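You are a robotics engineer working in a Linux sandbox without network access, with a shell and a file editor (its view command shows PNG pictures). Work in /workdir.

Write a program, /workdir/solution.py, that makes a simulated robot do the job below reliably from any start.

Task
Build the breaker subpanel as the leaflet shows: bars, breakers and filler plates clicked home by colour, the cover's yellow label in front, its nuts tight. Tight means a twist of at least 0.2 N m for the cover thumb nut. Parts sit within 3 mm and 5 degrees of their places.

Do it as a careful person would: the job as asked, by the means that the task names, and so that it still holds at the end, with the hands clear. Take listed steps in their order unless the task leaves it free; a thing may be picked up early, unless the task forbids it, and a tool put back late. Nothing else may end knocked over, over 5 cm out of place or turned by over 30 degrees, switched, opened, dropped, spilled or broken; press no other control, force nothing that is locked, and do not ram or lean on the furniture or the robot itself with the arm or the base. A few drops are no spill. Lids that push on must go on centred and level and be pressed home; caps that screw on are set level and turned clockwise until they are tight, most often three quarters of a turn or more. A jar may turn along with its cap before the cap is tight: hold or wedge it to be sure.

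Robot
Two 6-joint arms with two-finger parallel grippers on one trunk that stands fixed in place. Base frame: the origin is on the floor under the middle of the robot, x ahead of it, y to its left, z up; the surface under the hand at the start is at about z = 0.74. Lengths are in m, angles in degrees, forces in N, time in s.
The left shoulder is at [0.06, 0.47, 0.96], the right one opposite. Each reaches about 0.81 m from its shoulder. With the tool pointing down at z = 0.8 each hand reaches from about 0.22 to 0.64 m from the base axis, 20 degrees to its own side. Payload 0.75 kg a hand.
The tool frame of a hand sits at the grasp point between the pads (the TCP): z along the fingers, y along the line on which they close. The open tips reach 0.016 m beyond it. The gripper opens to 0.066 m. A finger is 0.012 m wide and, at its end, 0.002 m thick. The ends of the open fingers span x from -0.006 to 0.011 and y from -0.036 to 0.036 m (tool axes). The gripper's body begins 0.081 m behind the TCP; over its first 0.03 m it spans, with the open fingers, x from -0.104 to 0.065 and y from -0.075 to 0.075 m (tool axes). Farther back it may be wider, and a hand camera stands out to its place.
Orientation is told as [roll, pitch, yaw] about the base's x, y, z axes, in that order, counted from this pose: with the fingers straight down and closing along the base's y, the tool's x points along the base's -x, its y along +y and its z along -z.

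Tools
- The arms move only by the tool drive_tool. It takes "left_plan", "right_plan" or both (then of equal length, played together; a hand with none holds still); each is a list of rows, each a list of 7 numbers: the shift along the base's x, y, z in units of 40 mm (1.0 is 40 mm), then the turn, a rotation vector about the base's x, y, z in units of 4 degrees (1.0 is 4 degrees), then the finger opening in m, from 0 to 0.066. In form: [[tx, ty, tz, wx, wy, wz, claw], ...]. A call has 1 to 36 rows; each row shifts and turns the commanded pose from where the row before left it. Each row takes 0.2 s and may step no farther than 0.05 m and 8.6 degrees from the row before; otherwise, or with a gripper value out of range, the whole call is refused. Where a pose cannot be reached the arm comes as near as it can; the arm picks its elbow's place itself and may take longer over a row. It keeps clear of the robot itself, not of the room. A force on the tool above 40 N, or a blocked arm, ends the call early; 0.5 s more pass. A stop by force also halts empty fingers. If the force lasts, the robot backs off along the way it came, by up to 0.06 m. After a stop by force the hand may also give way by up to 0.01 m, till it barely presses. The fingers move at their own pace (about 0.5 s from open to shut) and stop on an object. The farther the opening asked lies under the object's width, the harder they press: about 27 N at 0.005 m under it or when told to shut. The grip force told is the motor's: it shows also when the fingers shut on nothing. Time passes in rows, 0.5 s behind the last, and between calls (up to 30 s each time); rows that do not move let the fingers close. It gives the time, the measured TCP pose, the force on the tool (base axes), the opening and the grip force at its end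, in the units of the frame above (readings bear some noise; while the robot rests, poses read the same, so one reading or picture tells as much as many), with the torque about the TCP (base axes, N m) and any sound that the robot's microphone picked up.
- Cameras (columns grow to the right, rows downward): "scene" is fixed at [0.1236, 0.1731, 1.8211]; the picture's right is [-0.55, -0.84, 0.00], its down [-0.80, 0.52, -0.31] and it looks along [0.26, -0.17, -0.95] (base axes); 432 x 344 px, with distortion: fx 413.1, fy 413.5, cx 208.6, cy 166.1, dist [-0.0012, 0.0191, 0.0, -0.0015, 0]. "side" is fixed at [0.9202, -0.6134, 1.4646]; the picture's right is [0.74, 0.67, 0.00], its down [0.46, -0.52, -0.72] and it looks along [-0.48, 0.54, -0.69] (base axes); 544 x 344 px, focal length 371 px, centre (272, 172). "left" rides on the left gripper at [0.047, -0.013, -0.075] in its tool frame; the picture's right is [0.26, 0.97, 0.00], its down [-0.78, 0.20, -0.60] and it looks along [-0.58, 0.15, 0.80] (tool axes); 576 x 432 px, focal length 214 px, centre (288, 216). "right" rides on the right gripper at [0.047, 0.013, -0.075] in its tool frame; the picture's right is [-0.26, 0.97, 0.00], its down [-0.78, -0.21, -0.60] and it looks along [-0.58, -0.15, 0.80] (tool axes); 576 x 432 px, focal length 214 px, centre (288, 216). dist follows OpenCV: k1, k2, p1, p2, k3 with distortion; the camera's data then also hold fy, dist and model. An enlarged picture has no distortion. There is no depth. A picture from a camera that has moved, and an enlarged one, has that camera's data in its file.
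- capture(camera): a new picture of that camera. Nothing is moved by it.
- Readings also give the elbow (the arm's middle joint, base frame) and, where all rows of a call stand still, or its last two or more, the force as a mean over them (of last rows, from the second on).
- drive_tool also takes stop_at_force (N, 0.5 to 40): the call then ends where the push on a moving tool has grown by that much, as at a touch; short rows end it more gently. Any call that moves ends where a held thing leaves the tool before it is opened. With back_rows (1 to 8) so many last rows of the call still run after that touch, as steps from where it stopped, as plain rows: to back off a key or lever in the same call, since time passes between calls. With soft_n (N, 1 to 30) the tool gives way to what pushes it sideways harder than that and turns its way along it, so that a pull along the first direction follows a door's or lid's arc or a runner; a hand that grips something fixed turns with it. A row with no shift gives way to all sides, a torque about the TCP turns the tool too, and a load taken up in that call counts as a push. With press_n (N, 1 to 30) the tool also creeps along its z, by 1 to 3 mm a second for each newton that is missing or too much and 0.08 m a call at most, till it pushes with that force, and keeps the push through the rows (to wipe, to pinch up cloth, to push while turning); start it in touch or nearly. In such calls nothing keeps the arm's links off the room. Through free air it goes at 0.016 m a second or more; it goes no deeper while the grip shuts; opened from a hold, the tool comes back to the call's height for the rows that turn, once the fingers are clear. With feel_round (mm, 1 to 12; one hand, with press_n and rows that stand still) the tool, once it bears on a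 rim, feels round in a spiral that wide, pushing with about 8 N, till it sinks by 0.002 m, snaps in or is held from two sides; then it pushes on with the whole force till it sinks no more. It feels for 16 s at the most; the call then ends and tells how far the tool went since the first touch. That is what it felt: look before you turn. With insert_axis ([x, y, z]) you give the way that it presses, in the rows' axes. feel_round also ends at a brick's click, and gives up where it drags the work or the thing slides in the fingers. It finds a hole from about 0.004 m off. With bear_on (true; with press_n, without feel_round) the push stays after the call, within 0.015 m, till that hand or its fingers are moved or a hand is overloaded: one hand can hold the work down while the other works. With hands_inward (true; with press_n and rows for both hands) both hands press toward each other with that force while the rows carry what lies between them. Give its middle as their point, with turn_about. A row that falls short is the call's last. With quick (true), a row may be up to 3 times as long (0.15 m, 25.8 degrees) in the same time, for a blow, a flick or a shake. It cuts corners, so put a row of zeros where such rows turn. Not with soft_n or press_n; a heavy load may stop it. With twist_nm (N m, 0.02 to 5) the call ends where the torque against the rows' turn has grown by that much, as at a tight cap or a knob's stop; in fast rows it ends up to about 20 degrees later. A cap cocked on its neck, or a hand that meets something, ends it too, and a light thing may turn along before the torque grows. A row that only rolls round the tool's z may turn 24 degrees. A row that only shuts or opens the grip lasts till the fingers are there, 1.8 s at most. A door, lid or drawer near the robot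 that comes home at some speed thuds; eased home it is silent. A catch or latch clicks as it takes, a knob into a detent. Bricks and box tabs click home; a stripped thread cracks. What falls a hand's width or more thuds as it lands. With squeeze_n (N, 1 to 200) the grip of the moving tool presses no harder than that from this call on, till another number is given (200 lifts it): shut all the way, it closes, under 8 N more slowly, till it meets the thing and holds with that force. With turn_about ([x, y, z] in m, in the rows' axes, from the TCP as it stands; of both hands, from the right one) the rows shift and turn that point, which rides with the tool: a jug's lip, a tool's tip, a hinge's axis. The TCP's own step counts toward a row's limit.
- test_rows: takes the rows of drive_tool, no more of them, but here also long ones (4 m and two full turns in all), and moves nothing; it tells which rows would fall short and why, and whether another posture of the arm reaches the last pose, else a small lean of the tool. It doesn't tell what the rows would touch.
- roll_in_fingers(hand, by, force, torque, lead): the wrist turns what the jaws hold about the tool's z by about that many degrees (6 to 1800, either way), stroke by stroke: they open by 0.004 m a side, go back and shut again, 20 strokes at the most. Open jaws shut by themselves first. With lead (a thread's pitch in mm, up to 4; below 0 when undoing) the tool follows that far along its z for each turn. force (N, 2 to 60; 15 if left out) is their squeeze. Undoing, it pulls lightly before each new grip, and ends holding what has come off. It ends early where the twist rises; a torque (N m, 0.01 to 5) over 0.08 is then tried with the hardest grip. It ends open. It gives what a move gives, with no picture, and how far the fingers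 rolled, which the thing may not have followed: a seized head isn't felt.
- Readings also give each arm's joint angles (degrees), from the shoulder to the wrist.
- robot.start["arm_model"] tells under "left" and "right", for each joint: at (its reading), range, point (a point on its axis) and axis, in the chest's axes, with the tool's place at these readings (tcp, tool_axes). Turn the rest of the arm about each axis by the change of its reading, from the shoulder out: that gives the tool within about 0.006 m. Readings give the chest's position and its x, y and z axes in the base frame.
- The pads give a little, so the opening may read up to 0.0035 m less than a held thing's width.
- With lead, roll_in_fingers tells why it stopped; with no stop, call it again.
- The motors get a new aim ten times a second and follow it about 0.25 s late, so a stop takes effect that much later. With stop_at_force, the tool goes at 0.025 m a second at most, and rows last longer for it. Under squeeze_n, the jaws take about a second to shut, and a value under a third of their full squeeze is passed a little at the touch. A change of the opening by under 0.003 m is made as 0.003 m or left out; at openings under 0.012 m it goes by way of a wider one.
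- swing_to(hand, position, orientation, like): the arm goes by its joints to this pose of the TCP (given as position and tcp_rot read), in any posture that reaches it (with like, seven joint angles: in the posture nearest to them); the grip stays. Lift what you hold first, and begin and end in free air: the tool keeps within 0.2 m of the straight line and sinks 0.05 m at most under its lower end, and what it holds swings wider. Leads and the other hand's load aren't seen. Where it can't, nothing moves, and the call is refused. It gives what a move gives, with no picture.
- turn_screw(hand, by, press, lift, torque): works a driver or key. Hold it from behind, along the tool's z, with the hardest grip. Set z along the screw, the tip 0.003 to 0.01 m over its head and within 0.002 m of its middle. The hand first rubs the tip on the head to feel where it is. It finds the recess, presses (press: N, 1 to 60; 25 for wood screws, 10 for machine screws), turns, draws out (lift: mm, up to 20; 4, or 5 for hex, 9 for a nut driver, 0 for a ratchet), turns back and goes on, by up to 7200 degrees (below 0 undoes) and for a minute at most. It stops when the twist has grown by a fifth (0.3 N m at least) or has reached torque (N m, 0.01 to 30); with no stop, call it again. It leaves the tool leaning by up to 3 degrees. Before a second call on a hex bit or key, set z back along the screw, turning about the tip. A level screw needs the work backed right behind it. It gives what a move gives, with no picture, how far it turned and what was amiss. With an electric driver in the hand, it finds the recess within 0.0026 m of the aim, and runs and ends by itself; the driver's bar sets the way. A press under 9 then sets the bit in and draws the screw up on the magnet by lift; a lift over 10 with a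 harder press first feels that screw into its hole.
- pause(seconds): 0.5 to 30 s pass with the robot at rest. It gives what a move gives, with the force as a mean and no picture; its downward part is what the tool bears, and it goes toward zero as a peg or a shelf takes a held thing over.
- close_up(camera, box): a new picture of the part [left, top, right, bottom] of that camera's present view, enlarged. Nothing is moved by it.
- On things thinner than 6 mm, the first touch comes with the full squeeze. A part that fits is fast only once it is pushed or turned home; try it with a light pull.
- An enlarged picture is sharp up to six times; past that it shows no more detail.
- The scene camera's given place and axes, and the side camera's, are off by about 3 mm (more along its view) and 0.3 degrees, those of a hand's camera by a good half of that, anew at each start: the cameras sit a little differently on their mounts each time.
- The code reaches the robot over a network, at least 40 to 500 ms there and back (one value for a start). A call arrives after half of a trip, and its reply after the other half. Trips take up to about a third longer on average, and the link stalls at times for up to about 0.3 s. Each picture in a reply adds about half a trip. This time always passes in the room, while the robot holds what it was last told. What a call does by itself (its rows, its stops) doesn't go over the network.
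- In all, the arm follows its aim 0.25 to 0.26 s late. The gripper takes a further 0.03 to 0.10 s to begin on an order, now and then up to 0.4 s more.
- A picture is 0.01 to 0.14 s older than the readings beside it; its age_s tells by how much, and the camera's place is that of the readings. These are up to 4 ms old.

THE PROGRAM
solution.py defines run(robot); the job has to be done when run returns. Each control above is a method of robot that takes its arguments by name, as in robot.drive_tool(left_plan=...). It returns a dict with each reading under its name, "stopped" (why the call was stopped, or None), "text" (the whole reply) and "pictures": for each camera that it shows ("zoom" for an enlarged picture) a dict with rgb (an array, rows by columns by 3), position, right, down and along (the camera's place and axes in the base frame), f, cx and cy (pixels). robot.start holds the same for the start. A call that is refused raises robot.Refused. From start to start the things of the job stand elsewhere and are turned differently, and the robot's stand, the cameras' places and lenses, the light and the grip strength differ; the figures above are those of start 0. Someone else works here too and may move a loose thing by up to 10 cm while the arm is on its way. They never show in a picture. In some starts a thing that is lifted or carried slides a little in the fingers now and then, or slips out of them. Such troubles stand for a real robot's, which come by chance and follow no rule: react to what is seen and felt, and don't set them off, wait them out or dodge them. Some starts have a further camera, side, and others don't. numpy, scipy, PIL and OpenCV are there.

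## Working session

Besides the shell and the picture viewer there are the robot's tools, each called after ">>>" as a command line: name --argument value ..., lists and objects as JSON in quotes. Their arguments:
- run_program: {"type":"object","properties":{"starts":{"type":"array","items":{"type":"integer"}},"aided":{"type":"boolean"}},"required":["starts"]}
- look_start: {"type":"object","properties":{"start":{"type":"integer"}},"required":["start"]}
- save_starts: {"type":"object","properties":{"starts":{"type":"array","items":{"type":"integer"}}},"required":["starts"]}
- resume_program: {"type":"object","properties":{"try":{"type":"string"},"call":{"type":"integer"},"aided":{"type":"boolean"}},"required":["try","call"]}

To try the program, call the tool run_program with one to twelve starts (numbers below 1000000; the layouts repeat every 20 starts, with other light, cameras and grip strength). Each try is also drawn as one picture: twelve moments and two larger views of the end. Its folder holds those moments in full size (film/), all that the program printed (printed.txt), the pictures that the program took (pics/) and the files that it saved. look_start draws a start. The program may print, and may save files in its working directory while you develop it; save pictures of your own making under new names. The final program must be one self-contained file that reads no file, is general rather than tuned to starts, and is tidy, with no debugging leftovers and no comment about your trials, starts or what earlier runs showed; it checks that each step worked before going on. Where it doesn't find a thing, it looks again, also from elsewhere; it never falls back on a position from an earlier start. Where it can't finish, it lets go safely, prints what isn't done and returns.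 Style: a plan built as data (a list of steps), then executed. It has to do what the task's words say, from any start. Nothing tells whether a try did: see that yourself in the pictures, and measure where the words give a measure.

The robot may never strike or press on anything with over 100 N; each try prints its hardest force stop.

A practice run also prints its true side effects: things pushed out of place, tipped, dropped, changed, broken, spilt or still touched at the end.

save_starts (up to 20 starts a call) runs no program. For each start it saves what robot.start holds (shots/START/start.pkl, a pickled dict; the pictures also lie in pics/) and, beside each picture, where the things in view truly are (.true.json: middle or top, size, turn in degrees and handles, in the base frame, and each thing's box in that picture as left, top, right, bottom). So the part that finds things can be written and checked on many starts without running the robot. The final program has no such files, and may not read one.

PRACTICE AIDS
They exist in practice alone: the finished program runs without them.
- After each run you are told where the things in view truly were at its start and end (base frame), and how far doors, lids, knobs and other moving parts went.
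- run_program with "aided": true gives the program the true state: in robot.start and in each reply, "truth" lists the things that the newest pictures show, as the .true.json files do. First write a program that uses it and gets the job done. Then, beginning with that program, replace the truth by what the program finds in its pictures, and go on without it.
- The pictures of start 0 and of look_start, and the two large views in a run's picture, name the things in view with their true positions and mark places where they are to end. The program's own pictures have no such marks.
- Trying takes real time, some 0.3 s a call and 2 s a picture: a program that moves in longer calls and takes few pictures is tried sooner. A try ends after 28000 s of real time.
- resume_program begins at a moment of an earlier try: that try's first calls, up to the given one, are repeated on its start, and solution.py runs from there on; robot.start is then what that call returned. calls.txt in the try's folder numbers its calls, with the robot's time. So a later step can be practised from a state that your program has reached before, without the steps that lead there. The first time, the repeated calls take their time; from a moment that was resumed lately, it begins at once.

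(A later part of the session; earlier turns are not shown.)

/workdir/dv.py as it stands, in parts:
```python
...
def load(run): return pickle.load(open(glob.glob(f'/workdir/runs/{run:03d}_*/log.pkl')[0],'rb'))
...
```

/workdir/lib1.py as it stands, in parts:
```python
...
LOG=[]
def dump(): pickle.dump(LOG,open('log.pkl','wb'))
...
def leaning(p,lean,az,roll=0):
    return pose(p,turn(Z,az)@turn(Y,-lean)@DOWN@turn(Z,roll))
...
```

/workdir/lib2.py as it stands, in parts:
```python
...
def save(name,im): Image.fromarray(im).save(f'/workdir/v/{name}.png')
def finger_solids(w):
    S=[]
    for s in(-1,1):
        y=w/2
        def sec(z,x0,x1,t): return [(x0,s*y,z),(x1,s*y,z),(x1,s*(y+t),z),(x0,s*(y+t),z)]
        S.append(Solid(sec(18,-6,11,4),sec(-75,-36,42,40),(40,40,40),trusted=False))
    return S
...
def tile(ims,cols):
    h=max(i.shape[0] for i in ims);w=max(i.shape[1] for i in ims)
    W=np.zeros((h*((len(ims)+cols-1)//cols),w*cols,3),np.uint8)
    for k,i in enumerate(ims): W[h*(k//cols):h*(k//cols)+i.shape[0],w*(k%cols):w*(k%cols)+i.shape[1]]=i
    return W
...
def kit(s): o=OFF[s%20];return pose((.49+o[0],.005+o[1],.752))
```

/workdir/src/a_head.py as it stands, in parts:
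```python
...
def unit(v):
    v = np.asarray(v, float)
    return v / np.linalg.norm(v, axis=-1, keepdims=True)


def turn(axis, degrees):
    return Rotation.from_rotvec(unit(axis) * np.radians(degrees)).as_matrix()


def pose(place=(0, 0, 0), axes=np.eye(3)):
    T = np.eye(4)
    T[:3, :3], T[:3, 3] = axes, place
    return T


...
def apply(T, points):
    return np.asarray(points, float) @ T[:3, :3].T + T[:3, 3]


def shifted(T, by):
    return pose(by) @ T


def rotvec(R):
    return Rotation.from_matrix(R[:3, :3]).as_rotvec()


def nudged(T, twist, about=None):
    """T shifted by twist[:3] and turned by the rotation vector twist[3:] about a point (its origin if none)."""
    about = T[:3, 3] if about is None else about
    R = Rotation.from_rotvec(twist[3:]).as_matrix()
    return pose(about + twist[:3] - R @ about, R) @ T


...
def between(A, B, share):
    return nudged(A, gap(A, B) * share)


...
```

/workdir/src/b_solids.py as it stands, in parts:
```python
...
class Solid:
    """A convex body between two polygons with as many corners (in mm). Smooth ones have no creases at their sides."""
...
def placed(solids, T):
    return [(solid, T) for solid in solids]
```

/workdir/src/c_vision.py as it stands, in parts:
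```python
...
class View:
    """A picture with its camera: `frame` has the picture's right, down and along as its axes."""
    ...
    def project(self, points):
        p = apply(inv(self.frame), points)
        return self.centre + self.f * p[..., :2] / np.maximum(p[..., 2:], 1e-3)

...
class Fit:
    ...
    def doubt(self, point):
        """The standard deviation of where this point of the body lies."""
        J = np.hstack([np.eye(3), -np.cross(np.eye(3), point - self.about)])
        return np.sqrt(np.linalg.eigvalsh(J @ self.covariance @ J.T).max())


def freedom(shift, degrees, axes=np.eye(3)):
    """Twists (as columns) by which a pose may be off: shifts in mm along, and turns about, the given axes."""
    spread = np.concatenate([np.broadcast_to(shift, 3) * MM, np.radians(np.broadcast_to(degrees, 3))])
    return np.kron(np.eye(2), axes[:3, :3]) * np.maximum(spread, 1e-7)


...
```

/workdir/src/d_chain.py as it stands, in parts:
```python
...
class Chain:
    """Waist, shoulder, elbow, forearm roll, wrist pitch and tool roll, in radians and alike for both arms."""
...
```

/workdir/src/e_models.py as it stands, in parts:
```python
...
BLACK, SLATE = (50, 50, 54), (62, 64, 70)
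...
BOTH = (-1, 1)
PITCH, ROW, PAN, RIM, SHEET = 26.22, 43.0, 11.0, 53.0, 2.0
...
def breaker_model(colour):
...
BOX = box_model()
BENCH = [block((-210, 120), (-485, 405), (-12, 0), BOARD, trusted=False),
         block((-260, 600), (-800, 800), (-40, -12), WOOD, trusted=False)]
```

```bash
cd /workdir
cat > src/g_hand.py <<'EOF'


# ---------------------------------------------------------------- one hand: moves and looks in the box's frame

WIDEST = 66.0
SAG = np.radians([0, -0.45, -0.9, 0, 0.6, 0])
SHAKE = np.radians([0.35, 0.5, -0.3, 0.5, 0.5, 0.5])
STIFFNESS = np.array([200.0, 265, 227, 40, 90, 20])
DOUBT = np.concatenate([np.full(3, 7 * MM), np.radians([1.2, 0.4, 0.6, 2.5, 2, 2.5]),
                        np.array([1.2, 1.2, 2.5]) * MM, np.radians([0.2] * 3)])
LEFT_OVER = np.concatenate([np.full(3, 0.7 * MM), np.radians([0.15] * 3)])


def moved_to(point, origin):
    """Takes a twist about the origin to the same twist about the point."""
    M = np.eye(6)
    M[:3, 3:] = np.cross(np.eye(3), point - origin).T
    return M


def both(R):
    return np.kron(np.eye(2), R[:3, :3])


def own(twist):
    return nudged(np.eye(4), twist)


class Hand:
    """An arm with what its camera has taught about it: offsets of its base, its joints and the camera's mount."""

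    def __init__(self, robot, side, base):
        self.robot, self.side, self.base = robot, side, base
        self.chain = Chain(robot.start, side)
        self.reading = robot.start
        self.aim, self.opening, self.sag = self.told, WIDEST, SAG.copy()
        self.lens = inv(self.told) @ View(robot.start["pictures"][side]).told
        self.error, self.covariance, self.rest = np.zeros(len(DOUBT)), np.diag(DOUBT ** 2), np.eye(4)
        self.sounds = ""

    @property
    def told(self):
        axes = Rotation.from_euler("xyz", self.reading[self.side + "_tcp_rot"], degrees=True).as_matrix()
        return pose(self.reading[self.side + "_position"], axes @ DOWN)

    @property
    def width(self):
        return self.reading[self.side + "_gripper_width"] / MM

    @property
    def root(self):
        return shifted(self.base, self.error[:3])

    @property
    def joints(self):
        return self.chain.inverse(self.told) + self.error[3:9]

    @property
    def tool(self):
        return self.forward(self.joints)

    @property
    def camera(self):
        return self.tool @ self.lens @ own(self.error[9:])

    def forward(self, q):
        return self.root @ self.chain.forward(q) @ self.rest

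    def inverse(self, T):
        return self.chain.inverse(inv(self.root) @ T @ inv(self.rest))

    def stretch(self, T):
        return self.chain.stretch(inv(self.root) @ T)

    def jacobian(self, q, point):
        return both(self.root) @ self.chain.jacobian(q, apply(inv(self.root), point))

    # ------------------------------------------------ moving

    def play(self, postures, **options):
        """Drives through these joint angles, a row for each."""
        rows = []
        for q in postures:
            T = self.chain.forward(q - self.error[3:9] + self.sag)
            step = gap(self.aim, T)
            parts = int(max(np.linalg.norm(step[:3]) / 0.049, np.degrees(np.linalg.norm(step[3:])) / 8.5)) + 1
            rows += [[*(step[:3] / parts / 0.04), *(np.degrees(step[3:]) / parts / 4), self.opening * MM]] * parts
            self.aim = T
        for first in range(0, len(rows), 36):
            self.reading = self.robot.drive_tool(**{self.side + "_plan": rows[first:first + 36]}, **options)
            if self.reading["stopped"]:
                self.aim = self.chain.forward(self.chain.inverse(self.told) + self.sag)
                return False
        return True

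    @property
    def aimed(self):
        return self.chain.inverse(self.aim) + self.error[3:9] - self.sag

    def swing(self, start, end, pace=1.0):
        """Postures on the way from one to another, joint by joint."""
        poses = [self.forward(q) for q in np.linspace(start, end, 9)]
        steps = np.array([gap(A, B) for A, B in zip(poses, poses[1:])])
        rows = 8 * max(np.linalg.norm(steps[:, :3], axis=1).max() / 0.04,
                       np.degrees(np.linalg.norm(steps[:, 3:], axis=1)).max() / 7.5) / pace
        return list(np.linspace(start, end, int(rows) + 2)[1:])

    def line(self, start, end, step=0.02):
        """Postures on the straight way from one tool pose to another."""
        way = gap(start, end)
        rows = int(max(np.linalg.norm(way[:3]) / step, np.degrees(np.linalg.norm(way[3:])) / 7)) + 1
        return [self.inverse(between(start, end, (i + 1) / rows)) for i in range(rows)]

    @staticmethod
    def shake(q, rows=6, size=1.0):
        """A fading tremor about a posture, which frees the joints from their friction."""
        return [q + SHAKE * size * (-1) ** i * (1 - i / rows) for i in range(rows + 1)]

    # ------------------------------------------------ looking

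    def picture(self, box=None):
        if box is None:
            view = View(self.robot.capture(camera=self.side)["pictures"][self.side])
        else:
            view = View(self.robot.close_up(camera=self.side, box=box)["pictures"]["zoom"])
        self.place(view)
        return view

    def place(self, view):
        """Gives a picture just taken its camera's best known place."""
        view.frame = self.tool @ self.lens @ own(self.error[9:]) @ inv(self.told @ self.lens) @ view.told

    def slopes(self, about):
        """How the camera's pose (a twist about a point) changes with the offsets and with the unexplained rest."""
        camera, tool = self.camera, self.tool
        return np.hstack([np.eye(6, 3), self.jacobian(self.joints, about), moved_to(about, camera[:3, 3]) @ both(camera),
                          moved_to(about, tool[:3, 3]) @ both(tool)])

    def spread(self):
        n = len(DOUBT)
        covariance = np.diag(np.concatenate([np.zeros(n), LEFT_OVER ** 2]))
        covariance[:n, :n] = self.covariance
        return covariance

    def learn(self, slopes, off, noise):
        prior = self.spread()
        gain = prior @ slopes.T @ np.linalg.inv(slopes @ prior @ slopes.T + noise)
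        change, n = gain @ off, len(DOUBT)
        self.error, self.rest = self.error + change[:n], own(change[n:])
        self.covariance = (prior - gain @ slopes @ prior)[:n, :n]

    def register(self, view, solids, others):
        """Fits the box with what is fixed in it to the picture, and learns from that where the hand truly is."""
        self.rest = np.eye(4)
        self.place(view)
        about = view.eye + view.frame[:3, 2] * 0.15
        slopes = self.slopes(about)
        free = np.linalg.cholesky(slopes @ self.spread() @ slopes.T + np.diag((2 * LEFT_OVER) ** 2))
        found = fit([view], solids, np.eye(4), free, others, about)
        if found.share > 0.45 and found.count > 60:
            off = np.concatenate([apply(inv(found.T), about) - about, -rotvec(found.T)])
            self.learn(slopes, off, 0.3 * found.covariance)
            self.place(view)
        return found
EOF
cat > lib3.py <<'EOF'
exec(open('/workdir/lib2.py').read())
exec(open('/workdir/src/g_hand.py').read())
import os
def startno(): return int(os.getcwd().split('start')[-1])
def brief(r): return {k:v for k,v in r.items() if k not in('pictures',)}
def look(a,tag='',extra=(),fixed=()):
    v=a.picture();f=a.register(v,BOX+list(fixed),placed(finger_solids(a.width),a.tool)+placed(BENCH,np.eye(4))+list(extra))
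    LOG.append((tag,dict(rgb=v.rgb,f=v.f,frame=v.frame,told=v.told,tool=a.tool,side=a.side,error=a.error.copy()),brief(a.reading)))
    print('look',tag,'share %.2f n %d'%(f.share,f.count),'off',f.T[:3,3]*1000,'rest',a.rest[:3,3]*1000)
    return v
def asview(p):
    v=View(dict(rgb=p['rgb'],f=p['f'],cx=p['rgb'].shape[1]/2,cy=p['rgb'].shape[0]/2,position=p['frame'][:3,3],right=p['frame'][:3,0],down=p['frame'][:3,1],along=p['frame'][:3,2]));return v
def travel(a,T,shake=False):
    q=a.inverse(T);return a.play(a.swing(a.aimed,q)+(a.shake(q) if shake else [q]))
def glide(a,T,step=.02,tail=1,**kw):
    P=a.line(a.forward(a.aimed),T,step);return a.play(P+[P[-1]]*tail,**kw)
def grip(a,w,n=2,**kw):
    a.opening=w;a.play([a.aimed]*n,**kw)
def say(a,tag):
    r=a.reading;h=a.side
    print(tag,'t %.0f'%r['clock'],'tool',a.tool[:3,3]*1000,'aim-tool',gap(a.tool,a.forward(a.aimed))[:3]*1000,'F',np.array(r[h+'_contact_force']),'w %.1f'%a.width,'g',r[h+'_grip_force'],r['stopped'] or '',[ (k,v) for k,v in r.items() if 'sound' in k or 'hear' in k])
EOF
cat > solution.py <<'EOF'
exec(open('/workdir/lib3.py').read())
def run(robot):
    try: go(robot)
    finally: dump()
def go(robot):
    s=startno();K=kit(s)
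    L,R=[Hand(robot,h,inv(K)) for h in('left','right')]
    for a,sg in((L,1),(R,-1)):
        travel(a,inv(K)@leaning([0.3,sg*.45,1.05],0,0))
    for a,sg in((L,1),(R,-1)):
        for p,lean,az in(((-.14,sg*.06,.16),5,-sg*20),((-.06,sg*.12,.15),25,-sg*80),((-.1,sg*.03,.15),35,sg*5)):
            travel(a,leaning(p,lean,az));look(a,'cal')
        print(a.error[:3]*1000,np.degrees(a.error[3:9]),a.error[9:12]*1000,np.sqrt(np.diag(a.covariance))[9:12]*1000)
        travel(a,inv(K)@leaning([0.55,sg*.62,1.0],-15,0))
        for w in(66,45,25,10,0):
            grip(a,w,3);v=a.picture();LOG.append(('finger',dict(rgb=v.rgb,f=v.f,frame=inv(a.told)@v.told,side=a.side,error=a.error.copy()),brief(a.reading)))
        travel(a,inv(K)@leaning([0.3,sg*.45,1.05],0,0))
    a=L;H=[]
    for lean,az,p in((0,0,(-.17,.175,0)),(40,-40,(-.02,.0,.022))):
        T=leaning(p,lean,az)@pose((-.003,0,-.016))
        travel(a,shifted(T,(0,0,.12)));glide(a,shifted(T,(0,0,.03)));look(a,'press');say(a,'hover')
        for d in(.01,.005,0,-.005,-.01,-.015,-.02):
            glide(a,shifted(T,(0,0,d)),tail=2);say(a,'z%+.0f'%(d*1000));H.append((a.aimed,a.joints,brief(a.reading)))
            if a.reading['left_contact_force'][2]>25: break
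        look(a,'pressed');say(a,'pressed')
        glide(a,shifted(T,(0,0,.12)))
    pickle.dump(H,open('hist.pkl','wb'))
    print(a.reading['text'])
EOF
```

```text
(no output)
```

>>> run_program --starts '[3,11]'

```text
start 3: the program ran to its end; ended at 118 s after 62 calls; force stops 0; side effects: none; picture: runs/011_start3/film.png
truly, at the start (base frame, m): panel cover middle [0.535, -0.315, 0.773], turned -90.0 degrees; twenty amp breaker middle [0.498, 0.25, 0.786], turned -90.0 degrees; twenty amp breaker middle [0.61, 0.31, 0.786], turned -90.0 degrees; thirty amp breaker middle [0.386, 0.37, 0.786], turned -90.0 degrees; fifteen amp breaker middle [0.61, 0.19, 0.786], turned -90.0 degrees; fifteen amp breaker middle [0.61, 0.37, 0.786], turned -90.0 degrees; twenty amp breaker middle [0.386, 0.31, 0.786], turned -90.0 degrees; fifteen amp breaker middle [0.498, 0.31, 0.786], turned -90.0 degrees; thirty amp breaker middle [0.61, 0.25, 0.786], turned -90.0 degrees; twenty amp breaker middle [0.498, 0.37, 0.786], turned -90.0 degrees; fifteen amp breaker middle [0.498, 0.19, 0.786], turned -90.0 degrees; main breaker middle [0.386, 0.232, 0.786], turned -90.0 degrees; neutral bar middle [0.37, 0.105, 0.76], turned 0.0 degrees; ground bar middle [0.37, -0.04, 0.76], turned 0.0 degrees; cover thumb nut middle [0.367, -0.155, 0.759], turned -90.0 degrees; cover thumb nut middle [0.367, -0.213, 0.759], turned -90.0 degrees
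truly, at the end (base frame, m): panel cover middle [0.535, -0.315, 0.773], turned -90.0 degrees; twenty amp breaker middle [0.498, 0.25, 0.786], turned -90.0 degrees; twenty amp breaker middle [0.61, 0.31, 0.786], turned -90.0 degrees; thirty amp breaker middle [0.386, 0.37, 0.786], turned -90.0 degrees; fifteen amp breaker middle [0.61, 0.19, 0.786], turned -90.0 degrees; fifteen amp breaker middle [0.61, 0.37, 0.786], turned -90.0 degrees; twenty amp breaker middle [0.386, 0.31, 0.786], turned -90.0 degrees; fifteen amp breaker middle [0.498, 0.31, 0.786], turned -90.0 degrees; thirty amp breaker middle [0.61, 0.25, 0.786], turned -90.0 degrees; twenty amp breaker middle [0.498, 0.37, 0.786], turned -90.0 degrees; fifteen amp breaker middle [0.498, 0.19, 0.786], turned -90.0 degrees; main breaker middle [0.386, 0.232, 0.786], turned -90.0 degrees; neutral bar middle [0.37, 0.105, 0.76], turned 0.0 degrees; ground bar middle [0.37, -0.04, 0.76], turned 0.0 degrees; cover thumb nut middle [0.367, -0.155, 0.759], turned -90.0 degrees; cover thumb nut middle [0.367, -0.213, 0.759], turned -90.0 degrees
 w 0.0 g 25.0  []
z-5 t 89 tool [-163.72  172.72   24.55] aim-tool [ -3.28   2.28 -13.55] F [-1.   1.9  3.5] w 0.0 g 26.0  []
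z-10 t 90 tool [-163.3   172.82   17.94] aim-tool [ -3.7    2.18 -11.94] F [0.  0.5 3.4] w 0.0 g 25.9  []
z-15 t 92 tool [-163.39  172.72   15.13] aim-tool [ -3.61   2.28 -14.13] F [-2.6  2.4 10.3] w 0.0 g 25.9  []
z-20 t 94 tool [-163.29  172.62   15.03] aim-tool [ -3.71   2.38 -19.03] F [-5.9  5.2 19.3] w 0.0 g 25.8  []
look pressed share 0.00 n 0 off [0. 0. 0.] rest [0. 0. 0.]
pressed t 94 tool [-163.29  172.62   15.03] aim-tool [ -3.71   2.38 -19.03] F [-5.9  5.2 19.3] w 0.0 g 25.8  []
look press share 0.74 n 361 off [ 0.15 -0.25  0.29] rest [0.18 0.12 0.05]
hover t 102 tool [-22.27   5.03  78.84] aim-tool [ -3.87   0.32 -13.01] F [ 1.  -1.4  2.9] w 0.0 g 26.0  []
z+10 t 105 tool [-22.25   5.37  57.76] aim-tool [ -3.87  -0.24 -11.57] F [-0.6  1.2  2.7] w 0.0 g 25.9  []
z+5 t 106 tool [-22.07   5.52  52.17] aim-tool [ -4.04  -0.39 -10.98] F [-0.4  1.5  2.8] w 0.0 g 25.7  []
z+0 t 108 tool [-22.96   6.14  44.19] aim-tool [-3.16 -1.01 -8.  ] F [-3.5  5.5  3.6] w 0.0 g 25.8  []
z-5 t 110 tool [-23.2    6.58  38.4 ] aim-tool [-2.92 -1.45 -7.21] F [-5.3  6.3  3.8] w 0.0 g 25.4  []
z-10 t 111 tool [-23.13   6.54  34.71] aim-tool [-2.99 -1.4  -8.53] F [-3.9  5.6  3.1] w 0.0 g 25.8  []
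z-15 t 113 tool [-21.47   5.24  34.39] aim-tool [ -4.65  -0.11 -13.2 ] F [-5.6  7.2  8.8] w 0.0 g 25.5  []
z-20 t 114 tool [-20.     4.15  34.76] aim-tool [ -6.12   0.98 -18.57] F [-5.2  7.6 13.2] w 0.0 g 25.8  []
look pressed share 0.62 n 180 off [0.26 0.1  0.12] rest [ 0.04 -0.16  0.01]
pressed t 114 tool [-20.15   3.82  34.85] aim-tool [ -6.12   0.98 -18.57] F [-5.2  7.6 13.2] w 0.0 g 25.8  []
clock: 118.0
left_position: [0.5096, 0.0108, 0.9012]
left_tcp_rot: [0.1, -40.0, -40.7]
left_contact_force: [0.4, -0.4, -6.0]
left_wrist_torque: [-0.11, -0.18, -0.09]
left_gripper_width: 0.0
left_grip_force: 26.0
left_joint angles: [46.9, 38.5, 0.0, 71.7, -7.9, 30.3, 11.5]
left_elbow: [0.2201, 0.2998, 1.158]
right_position: [0.3034, -0.4465, 1.0593]
right_tcp_rot: [-5.3, -0.8, 0.7]
right_contact_force: [0.9, 0.3, 1.3]
right_wrist_torque: [-0.03, 0.08, 0.0]
right_gripper_width: 0.0
right_grip_force: 25.7
right_joint angles: [9.9, -21.7, 0.0, 112.2, -5.3, 89.6, 9.2]
right_elbow: [0.0052, -0.4799, 1.261]
left joints allow a turn about the tool's z of: [180.0, -160.0]
chest position: [0.0001, 0.0, 0.9599]
chest axes: [[1.0, 0.0, 0.0], [0.0, 1.0, 0.0], [0.0, 0.0, 1.0]]

start 11: the program ran to its end; ended at 92 s after 62 calls; force stops 0; side effects: none; picture: runs/011_start11/film.png
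truly, at the start (base frame, m): panel cover middle [0.535, -0.315, 0.773], turned -90.0 degrees; twenty amp breaker middle [0.498, 0.25, 0.786], turned -90.0 degrees; twenty amp breaker middle [0.61, 0.31, 0.786], turned -90.0 degrees; thirty amp breaker middle [0.386, 0.37, 0.786], turned -90.0 degrees; fifteen amp breaker middle [0.61, 0.19, 0.786], turned -90.0 degrees; fifteen amp breaker middle [0.61, 0.37, 0.786], turned -90.0 degrees; twenty amp breaker middle [0.386, 0.31, 0.786], turned -90.0 degrees; fifteen amp breaker middle [0.498, 0.31, 0.786], turned -90.0 degrees; thirty amp breaker middle [0.61, 0.25, 0.786], turned -90.0 degrees; twenty amp breaker middle [0.498, 0.37, 0.786], turned -90.0 degrees; fifteen amp breaker middle [0.498, 0.19, 0.786], turned -90.0 degrees; main breaker middle [0.386, 0.232, 0.786], turned -90.0 degrees; neutral bar middle [0.37, 0.105, 0.76], turned 0.0 degrees; ground bar middle [0.37, -0.04, 0.76], turned 0.0 degrees; cover thumb nut middle [0.367, -0.155, 0.759], turned -90.0 degrees; cover thumb nut middle [0.365, -0.201, 0.759], turned 10.0 degrees
truly, at the end (base frame, m): panel cover middle [0.535, -0.315, 0.773], turned -90.0 degrees; twenty amp breaker middle [0.498, 0.25, 0.786], turned -90.0 degrees; twenty amp breaker middle [0.61, 0.31, 0.786], turned -90.0 degrees; thirty amp breaker middle [0.386, 0.37, 0.786], turned -90.0 degrees; fifteen amp breaker middle [0.61, 0.19, 0.786], turned -90.0 degrees; fifteen amp breaker middle [0.61, 0.37, 0.786], turned -90.0 degrees; twenty amp breaker middle [0.386, 0.31, 0.786], turned -90.0 degrees; fifteen amp breaker middle [0.498, 0.31, 0.786], turned -90.0 degrees; thirty amp breaker middle [0.61, 0.25, 0.786], turned -90.0 degrees; twenty amp breaker middle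 [0.498, 0.37, 0.786], turned -90.0 degrees; fifteen amp breaker middle [0.498, 0.19, 0.786], turned -90.0 degrees; main breaker middle [0.386, 0.232, 0.786], turned -90.0 degrees; neutral bar middle [0.37, 0.105, 0.76], turned 0.0 degrees; ground bar middle [0.37, -0.04, 0.76], turned 0.0 degrees; cover thumb nut middle [0.367, -0.155, 0.759], turned -90.0 degrees; cover thumb nut middle [0.365, -0.201, 0.759], turned 10.0 degrees
 3. ] w 0.0 g 25.6  []
z-5 t 70 tool [-164.48  173.15   21.93] aim-tool [ -2.52   1.85 -10.93] F [-1.  -0.7  2.6] w 0.0 g 25.1  []
z-10 t 71 tool [-164.75  173.69   16.21] aim-tool [ -2.25   1.31 -10.21] F [-0.5  0.8  2.5] w 0.0 g 25.5  []
z-15 t 72 tool [-164.5   173.13   14.93] aim-tool [ -2.5    1.87 -13.93] F [-1.7  2.6 10. ] w 0.0 g 26.0  []
z-20 t 73 tool [-163.58  172.67   14.93] aim-tool [ -3.42   2.33 -18.93] F [-4.4  5.4 19.5] w 0.0 g 26.3  []
look pressed share 0.00 n 0 off [0. 0. 0.] rest [0. 0. 0.]
pressed t 73 tool [-163.58  172.67   14.93] aim-tool [ -3.42   2.33 -18.93] F [-4.4  5.4 19.5] w 0.0 g 26.3  []
look press share 0.75 n 383 off [-0.05 -0.07 -0.09] rest [-0.07 -0.02 -0.04]
hover t 80 tool [-24.23   5.12  77.98] aim-tool [ -1.83  -0.05 -11.66] F [ 1.4 -1.2  3.2] w 0.0 g 25.8  []
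z+10 t 82 tool [-24.35   6.01  55.25] aim-tool [-1.76 -0.88 -9.07] F [-2.6  3.5  3.6] w 0.0 g 25.2  []
z+5 t 84 tool [-24.3    6.18  49.85] aim-tool [-1.82 -1.04 -8.67] F [-2.3  2.8  3.8] w 0.0 g 25.4  []
z+0 t 85 tool [-24.3    5.56  44.97] aim-tool [-1.82 -0.43 -8.79] F [-2.5  2.5  3.3] w 0.0 g 25.6  []
z-5 t 86 tool [-24.57   5.8   39.46] aim-tool [-1.55 -0.67 -8.28] F [-2.   4.   2.7] w 0.0 g 25.7  []
z-10 t 87 tool [-24.33   5.95  34.86] aim-tool [-1.79 -0.82 -8.67] F [-2.1  4.3  2.9] w 0.0 g 25.9  []
z-15 t 88 tool [-23.06   4.83  33.57] aim-tool [ -3.06   0.31 -12.38] F [-2.9  4.7  8.2] w 0.0 g 25.8  []
z-20 t 89 tool [-21.44   3.58  33.86] aim-tool [ -4.68   1.56 -17.67] F [-4.6  6.8 12.5] w 0.0 g 25.5  []
look pressed share 0.60 n 195 off [ 0.24  0.3  -0.23] rest [-0.11 -0.26 -0.12]
pressed t 89 tool [-21.7    3.35  34.01] aim-tool [ -4.68   1.55 -17.67] F [-4.6  6.8 12.5] w 0.0 g 25.5  []
clock: 92.2
left_position: [0.5122, 0.0053, 0.8945]
left_tcp_rot: [4.1, -37.9, -45.9]
left_contact_force: [0.8, 0.2, -5.6]
left_wrist_torque: [-0.13, -0.19, -0.05]
left_gripper_width: 0.0
left_grip_force: 26.5
left_joint angles: [47.3, 41.0, 0.0, 67.5, -8.9, 33.9, 8.5]
left_elbow: [0.2239, 0.2921, 1.1471]
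right_position: [0.2998, -0.4504, 1.0625]
right_tcp_rot: [0.0, 0.1, -0.7]
right_contact_force: [1.9, -0.1, -0.1]
right_wrist_torque: [-0.05, 0.04, 0.02]
right_gripper_width: 0.0
right_grip_force: 25.8
right_joint angles: [4.6, -22.3, 0.0, 111.9, 0.1, 90.6, 5.2]
right_elbow: [0.0011, -0.4752, 1.2602]
left joints allow a turn about the tool's z of: [180.0, -160.0]
chest position: [-0.0003, 0.0, 0.9601]
chest axes: [[1.0, 0.0, 0.0], [0.0, 1.0, 0.0], [0.0, 0.0, 1.0]]
```

```bash
cd /workdir; grep -v '^z\|^hover\|^pressed' runs/011_start3/printed.txt | head -12 | cut -c1-200; cat > t11.py <<'EOF'
exec(open('/workdir/lib3.py').read())
L=[l for l in pickle.load(open('runs/011_start3/log.pkl','rb')) if l[0]=='finger']
save('a',tile([(255*(L[i][1]['rgb']/255.)**.7).astype(np.uint8) for i in (0,2,4,5,7,9)],3))
EOF
python3 t11.py
```

```text
look cal share 0.79 n 204 off [-0.8  -4.75  7.4 ] rest [-0.04 -0.    0.02]
look cal share 0.73 n 434 off [ 1.45  4.07 -1.03] rest [-0.21  0.03 -0.09]
look cal share 0.82 n 481 off [-0.15 -0.09 -0.67] rest [-0.12  0.07 -0.22]
[ 6.22  0.13 -2.49] [-0.02 -0.02 -0.22 -0.55  1.55 -0.04] [0.32 0.36 2.53] [0.76 0.96 0.97]
look cal share 0.81 n 207 off [10.43 -6.36  4.94] rest [ 0.02 -0.06  0.  ]
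look cal share 0.77 n 430 off [-0.54  1.57 -0.37] rest [0.16 0.07 0.03]
look cal share 0.84 n 493 off [0.49 1.43 1.11] rest [ 0.16 -0.37  0.31]
[-2.81 -4.91 -0.55] [-1.58 -0.03  0.1   5.16 -1.13 -0.58] [-0.02  0.05 -0.13] [0.76 0.96 0.96]
look press share 0.00 n 0 off [0. 0. 0.] rest [0. 0. 0.]
look pressed share 0.00 n 0 off [0. 0. 0.] rest [0. 0. 0.]
look press share 0.74 n 361 off [ 0.15 -0.25  0.29] rest [0.18 0.12 0.05]
look pressed share 0.62 n 180 off [0.26 0.1  0.12] rest [ 0.04 -0.16  0.01]
```

View /workdir/v/a.png

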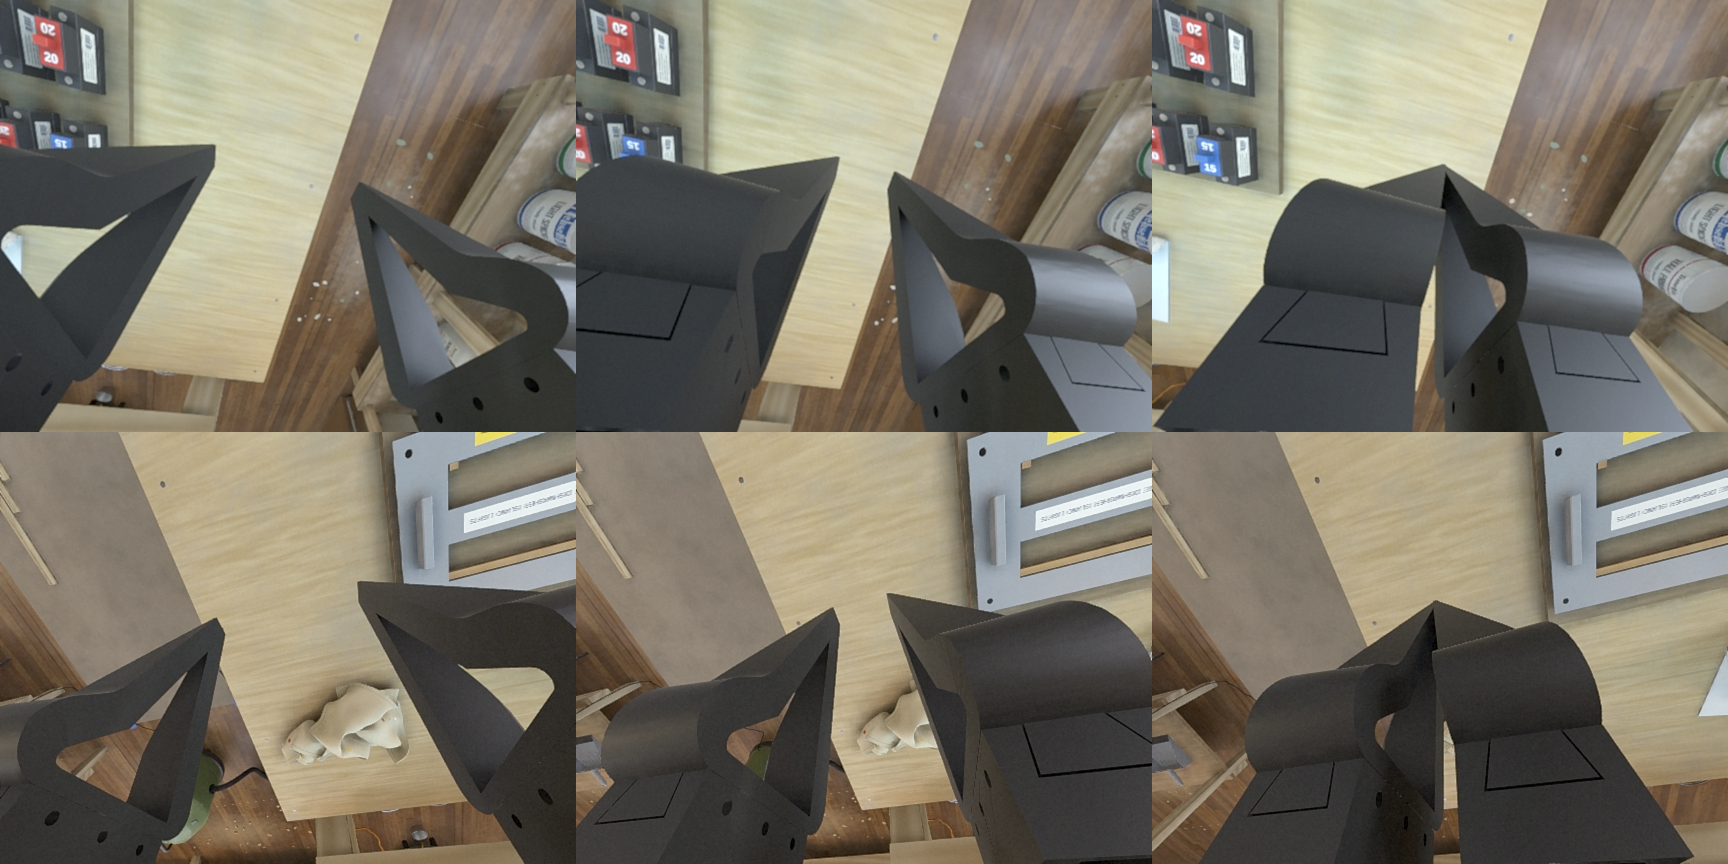

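```bash
cd /workdir; cat > t11.py <<'EOF'
exec(open('/workdir/lib3.py').read())
from scipy.optimize import minimize
L=[l for s in (3,11) for l in pickle.load(open(f'runs/011_start{s}/log.pkl','rb')) if l[0]=='finger']
D=[]
for tag,p,r in L:
    h=p['side'];fr=p['frame']@own(p['error'][9:]);v=asview({**p,'frame':fr})
    g=cv2.GaussianBlur(p['rgb'].astype(np.float32),(0,0),1)
    sat=(g[...,0]-g[...,2])/(g.sum(2)/3+10)
    D.append((v,r[h+'_gripper_width']*1000,sat,g))
def pts(x,w,s):
    secs=x.reshape(-1,7)  # z, x0,x1, yin, t, ox0, ox1
    return [np.array([(a,s*(w/2+yi),z),(b,s*(w/2+yi),z),(d,s*(w/2+yi+t),z),(c,s*(w/2+yi+t),z)])*MM for z,a,b,yi,t,c,d in secs]
def mask(x,v,w,sc=1):
    m=np.zeros((432,576),np.uint8)
    for s in(-1,1):
        P=pts(x,w,s)
        for A,B in zip(P,P[1:]):
            uv=v.project(np.vstack([A,B]))-.5;hull=cv2.convexHull(np.rint(np.clip(uv,-3000,3000)*16).astype(np.int32))
            cv2.fillConvexPoly(m,hull,255,cv2.LINE_AA,4)
    return m/255.
x0=np.array([[15,-2.5,8.5,0,2,-2.5,8.5],[-35,-12,23,1.5,16,-12,23],[-55,-17,33,2,22,-17,33],[-68,-15,27,2,22,-15,27]],float).ravel()
# foreground: grabcut seeded by the model
F=[]
for v,w,sat,g in D:
    m=mask(x0,v,w)>.5;k=lambda n:np.ones((n,n),np.uint8)
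    gc=np.full(m.shape,cv2.GC_BGD,np.uint8);gc[cv2.dilate(m.astype(np.uint8),k(91))>0]=cv2.GC_PR_BGD;gc[m]=cv2.GC_PR_FGD
    cv2.grabCut(v.rgb.copy(),gc,None,np.zeros((1,65)),np.zeros((1,65)),3,cv2.GC_INIT_WITH_MASK)
    f=((gc==1)|(gc==3)).astype(np.uint8);cs,_=cv2.findContours(f,cv2.RETR_EXTERNAL,cv2.CHAIN_APPROX_NONE);f[:]=0
    for c in cs:
        if len(c)>200: cv2.drawContours(f,[c],0,1,-1)
    F.append(f.astype(float))
Y,Xx=np.mgrid[:432,:576];W=1/(1+(((Y-170)**2+(Xx-288)**2)/130**2))**1.5*(Y<380)
def cost(x): return sum((np.abs(mask(x,v,w)-f)*W).sum() for (v,w,_,_),f in zip(D,F))/len(D)+.3*((x-x0)**2).sum()
x=x0.copy();c=cost(x);print(c)
for st in(2,2,1,1,.5,.5,.25):
    for i in range(len(x)):
        for d in(st,-st):
            y=x.copy();y[i]+=d;cc=cost(y)
            if cc<c: x,c=y,cc;break
print(c);print(x.reshape(-1,7))
ims=[]
for i in(0,2,4,5,7,9):
    v,w,_,_=D[i];im=(255*(v.rgb/255.)**.7).astype(np.uint8)
    cs,_=cv2.findContours((mask(x,v,w)>.5).astype(np.uint8),cv2.RETR_LIST,cv2.CHAIN_APPROX_NONE);cv2.drawContours(im,cs,-1,(255,0,0),1);ims.append(im)
save('a',tile(ims,3))
EOF
time python3 t11.py
```

```text
2436.6699709638447
1492.4938241908135
[[ 14.75  -1.25   8.     0.25   5.25  -2.5    6.5 ]
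 [-34.75 -17.25  17.25   4.75  15.25 -12.    19.5 ]
 [-57.25 -17.25  28.5    2.75  19.25 -17.    33.  ]
 [-71.5  -15.    30.25   1.75  21.5  -15.    23.75]]
real	0m12.906s
user	0m13.196s
sys	0m0.425s
```

View /workdir/v/a.png

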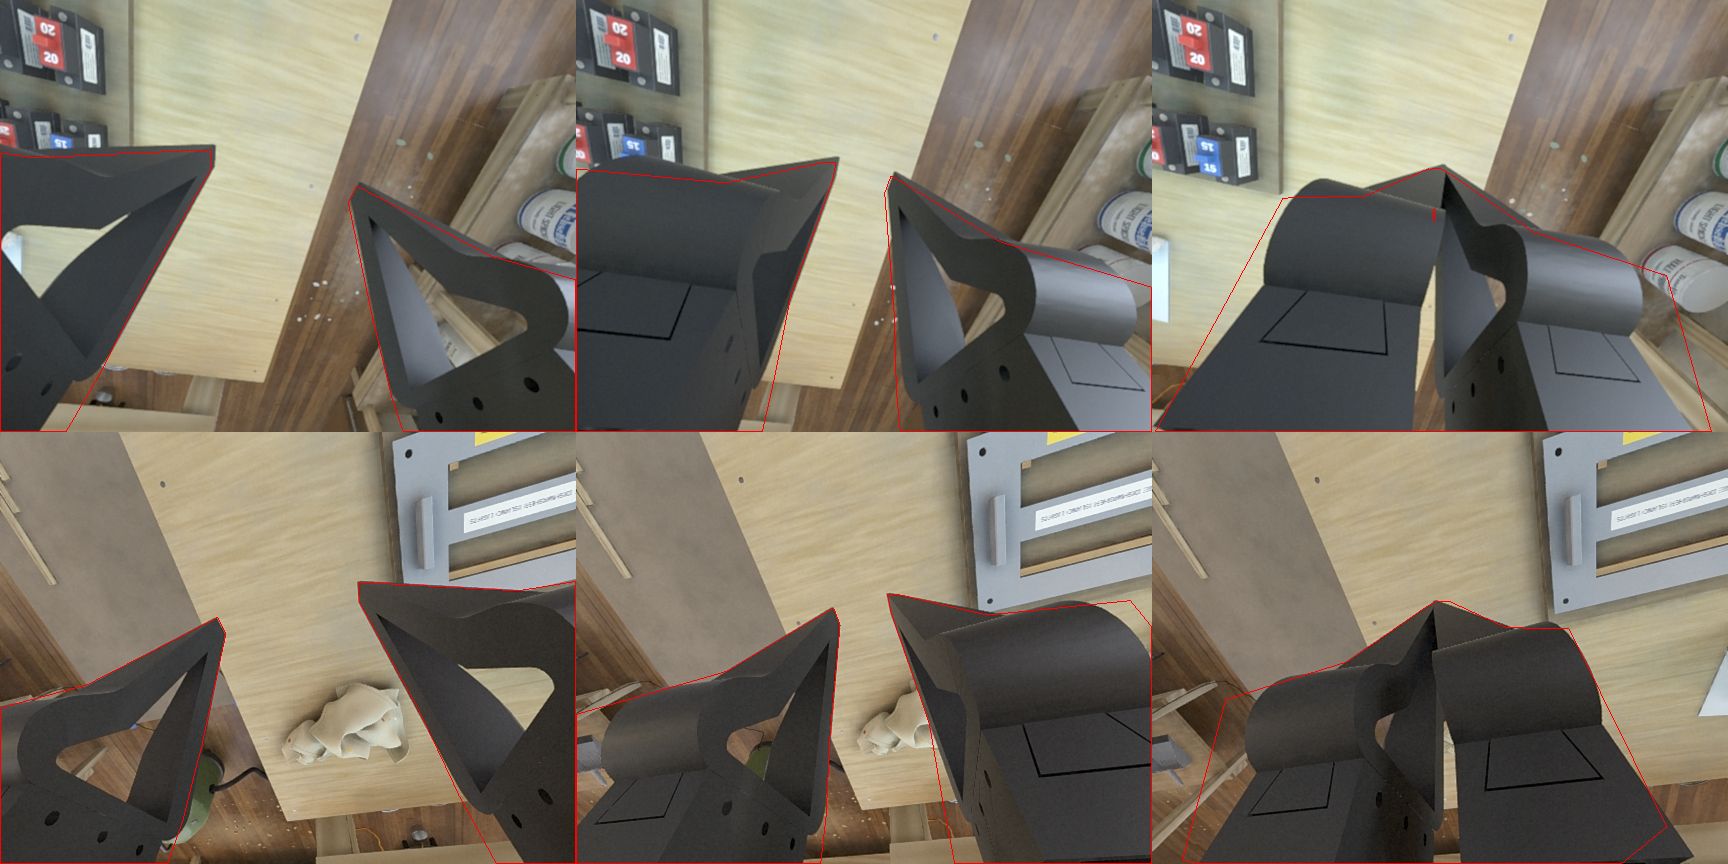

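```bash
cd /workdir
cat >> src/e_models.py <<'EOF'
TIP = np.array([3.0, 0.0, 15.5]) * MM


def finger_model(width):
    sections = [(15.5, -2.5, 8.5, 0, 2.5), (-35, -16, 21, 2.5, 20), (-57, -21, 33, 3, 23), (-81, -15, 30, 3, 24)]
    rings = [[[(x, s * (width / 2 + y), z) for x, y in ((x0, y0), (x1, y0), (x1, y1), (x0, y1))]
              for z, x0, x1, y0, y1 in sections] for s in BOTH]
    return [Solid(a, b, BLACK, trusted=False) for finger in rings for a, b in zip(finger, finger[1:])]
EOF
python3 - <<'EOF'
import re
s=open('/workdir/lib3.py').read()
s=s.replace('finger_solids(a.width)','finger_model(a.width)')
s+='''
_print=print
def print(*a,**k):
    if 'runs' in os.getcwd():
        with open('log.txt','a') as f: _print(*a,file=f,**k)
    else: _print(*a,**k)
def gripping(tip,closing,lean):
    """closing: heading of the tool's y; the tool leans towards heading closing-90."""
    return leaning(tip,lean,closing-90)@pose(-TIP)
def approach(a,T,tol=.6*MM,ztol=1*MM,tries=8,point=None):
    for k in range(tries):
        now=a.tool;p=np.zeros(3) if point is None else point
        off=apply(T,p)-apply(now,p)
        print('   appr',off*1000,np.degrees(gap(now,T)[3:]))
        if np.linalg.norm(off[:2])<tol and abs(off[2])<ztol: return True
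        if off[2]<-4*MM: off[2]*=.7
        aim=shifted(a.forward(a.aimed),off)
        q=a.inverse(aim);w=np.eye(6)[0]*np.radians(.2)
        side=unit(np.cross(Z,aim[:3,3]-apply(a.root,a.chain.shoulder)))*2.2*MM
        a.play([a.inverse(shifted(aim,side*k)) for k in(1,-.7,.35,0)])
    return False
def sound(a):
    t=[l for l in a.reading['text'].split('\\n') if not l.startswith(('left_','right_','chest','clock','left j','right j'))]
    if t: print('   TEXT',t)
'''
open('/workdir/lib3.py','w').write(s)
EOF
cat > solution.py <<'EOF'
exec(open('/workdir/lib3.py').read())
def run(robot):
    try: go(robot)
    finally: dump()
def held_fit(a,v,S,held,others):
    f=fit([v],S,a.tool@held,freedom(1.5,3),placed(finger_model(a.width),a.tool)+others,about=apply(a.tool,TIP),spacing=4)
    h=inv(a.tool)@f.T;g=gap(a.tool@held,f.T)
    print('held share %.2f n %d'%(f.share,f.count),g[:3]*1000,np.degrees(g[3:]),'doubt %.2f'%(f.doubt(f.T[:3,3])*1000),'at',f.T[:3,3]*1000,np.degrees(rotvec(f.T)));LOG[-1][1]['part']=f.T
    return h
def go(robot):
    s=startno();K=kit(s)
    L,R=[Hand(robot,h,inv(K)) for h in('left','right')]
    travel(R,inv(K)@leaning([0.3,-.45,1.05],0,0))
    a=L
    for p,lean,az in(((-.14,.06,.16),5,-20),((-.06,.12,.15),25,-80),((-.1,.03,.15),35,5)):
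        travel(a,leaning(p,lean,az));look(a,'cal')
    fixed=[]
    for (colour,at,slot,closing,lean) in (('blue',(-42,185),(-1,3),90,25),('red',(-42,245),(1,0),56,38)):
        S=breaker_model(colour);P=pose((at[0]*MM,at[1]*MM,0))
        G=gripping(np.array([0,0,63.5])*MM+turn(Z,closing-90)@X*3*MM*np.sin(np.radians(lean))/.7,closing,lean)
        a.opening=30
        travel(a,shifted(P@G,(0,0,.07)));glide(a,shifted(P@G,(0,0,.025)))
        v=look(a,'pick');f=fit([v],S,P,freedom([3,3,1],[.3,.3,4]),placed(finger_model(a.width),a.tool)+placed(BENCH,np.eye(4)),spacing=4)
        print('part %.2f %d'%(f.share,f.count),f.T[:3,3]*1000,np.degrees(rotvec(f.T)));P=f.T;LOG[-1][1]['part']=P
        approach(a,P@G,1*MM);say(a,'at part')
        grip(a,0,4);say(a,'gripped');held=inv(a.tool)@P
        glide(a,shifted(P@G,(0,0,.095)));say(a,'lifted')
        D=pose((slot[0]*ROW*MM,slot[1]*PITCH*MM,PAN*MM))
        travel(a,shifted(D,(0,0,.085))@inv(held))
        for hgt in(.085,.03,.015):
            glide(a,shifted(D,(0,0,hgt))@inv(held)) if hgt>.02 else approach(a,shifted(D,(0,0,hgt))@inv(held),point=held[:3,3])
            v=look(a,'above',placed(S,a.tool@held)+fixed);held=held_fit(a,v,S,held,placed(BOX+BENCH,np.eye(4))+fixed)
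        approach(a,shifted(D,(0,0,.013))@inv(held),point=held[:3,3])
        for k in range(14):
            glide(a,shifted(a.forward(a.aimed),(0,0,-.003)),tail=2);say(a,'down');print('      part',(inv(D)@a.tool@held)[:3,3]*1000,np.degrees(rotvec(a.tool@held)));sound(a)
            if a.reading['left_contact_force'][2]>24: break
        v=look(a,'pushed',placed(S,a.tool@held)+fixed);held=held_fit(a,v,S,held,placed(BOX+BENCH,np.eye(4))+fixed);P=a.tool@held
        glide(a,shifted(a.tool,(0,0,-.006)));grip(a,26,3);sound(a)
        glide(a,shifted(a.tool,(0,0,.03)))
        v=look(a,'after',placed(S,P)+fixed);f=fit([v],S,P,freedom(2,2),placed(finger_model(a.width),a.tool)+placed(BOX+BENCH,np.eye(4)),spacing=4)
        print('after %.2f %d'%(f.share,f.count),(inv(D)@f.T)[:3,3]*1000,np.degrees(rotvec(f.T)));LOG[-1][1]['part']=f.T
        fixed+=placed(S,f.T)
        glide(a,shifted(a.tool,(0,0,.06)))
EOF
```

```text
(no output)
```

>>> run_program --starts '[3]'

```text
start 3: the program ran to its end; ended at 184 s after 106 calls; force stops 0; side effects: none; picture: runs/012_start3/film.png
truly, at the start (base frame, m): panel cover middle [0.535, -0.315, 0.773], turned -90.0 degrees; twenty amp breaker middle [0.498, 0.25, 0.786], turned -90.0 degrees; twenty amp breaker middle [0.61, 0.31, 0.786], turned -90.0 degrees; thirty amp breaker middle [0.386, 0.37, 0.786], turned -90.0 degrees; fifteen amp breaker middle [0.61, 0.19, 0.786], turned -90.0 degrees; fifteen amp breaker middle [0.61, 0.37, 0.786], turned -90.0 degrees; twenty amp breaker middle [0.386, 0.31, 0.786], turned -90.0 degrees; fifteen amp breaker middle [0.498, 0.31, 0.786], turned -90.0 degrees; thirty amp breaker middle [0.61, 0.25, 0.786], turned -90.0 degrees; twenty amp breaker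 middle [0.498, 0.37, 0.786], turned -90.0 degrees; fifteen amp breaker middle [0.498, 0.19, 0.786], turned -90.0 degrees; main breaker middle [0.386, 0.232, 0.786], turned -90.0 degrees; neutral bar middle [0.37, 0.105, 0.76], turned 0.0 degrees; ground bar middle [0.37, -0.04, 0.76], turned 0.0 degrees; cover thumb nut middle [0.367, -0.155, 0.759], turned -90.0 degrees; cover thumb nut middle [0.367, -0.213, 0.759], turned -90.0 degrees
truly, at the end (base frame, m): panel cover middle [0.535, -0.315, 0.773], turned -90.0 degrees; twenty amp breaker middle [0.584, 0.004, 0.8], turned -89.0 degrees; twenty amp breaker middle [0.61, 0.31, 0.786], turned -90.0 degrees; thirty amp breaker middle [0.386, 0.37, 0.786], turned -90.0 degrees; fifteen amp breaker middle [0.61, 0.19, 0.786], turned -90.0 degrees; fifteen amp breaker middle [0.61, 0.37, 0.786], turned -90.0 degrees; twenty amp breaker middle [0.386, 0.31, 0.786], turned -90.0 degrees; fifteen amp breaker middle [0.498, 0.31, 0.786], turned -90.0 degrees; thirty amp breaker middle [0.61, 0.25, 0.786], turned -90.0 degrees; twenty amp breaker middle [0.498, 0.37, 0.786], turned -90.0 degrees; fifteen amp breaker middle [0.498, 0.083, 0.8], turned -91.0 degrees; main breaker middle [0.386, 0.232, 0.786], turned -90.0 degrees; neutral bar middle [0.37, 0.105, 0.76], turned 0.0 degrees; ground bar middle [0.37, -0.04, 0.76], turned 0.0 degrees; cover thumb nut middle [0.367, -0.155, 0.759], turned -90.0 degrees; cover thumb nut middle [0.367, -0.213, 0.759], turned -90.0 degrees
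```

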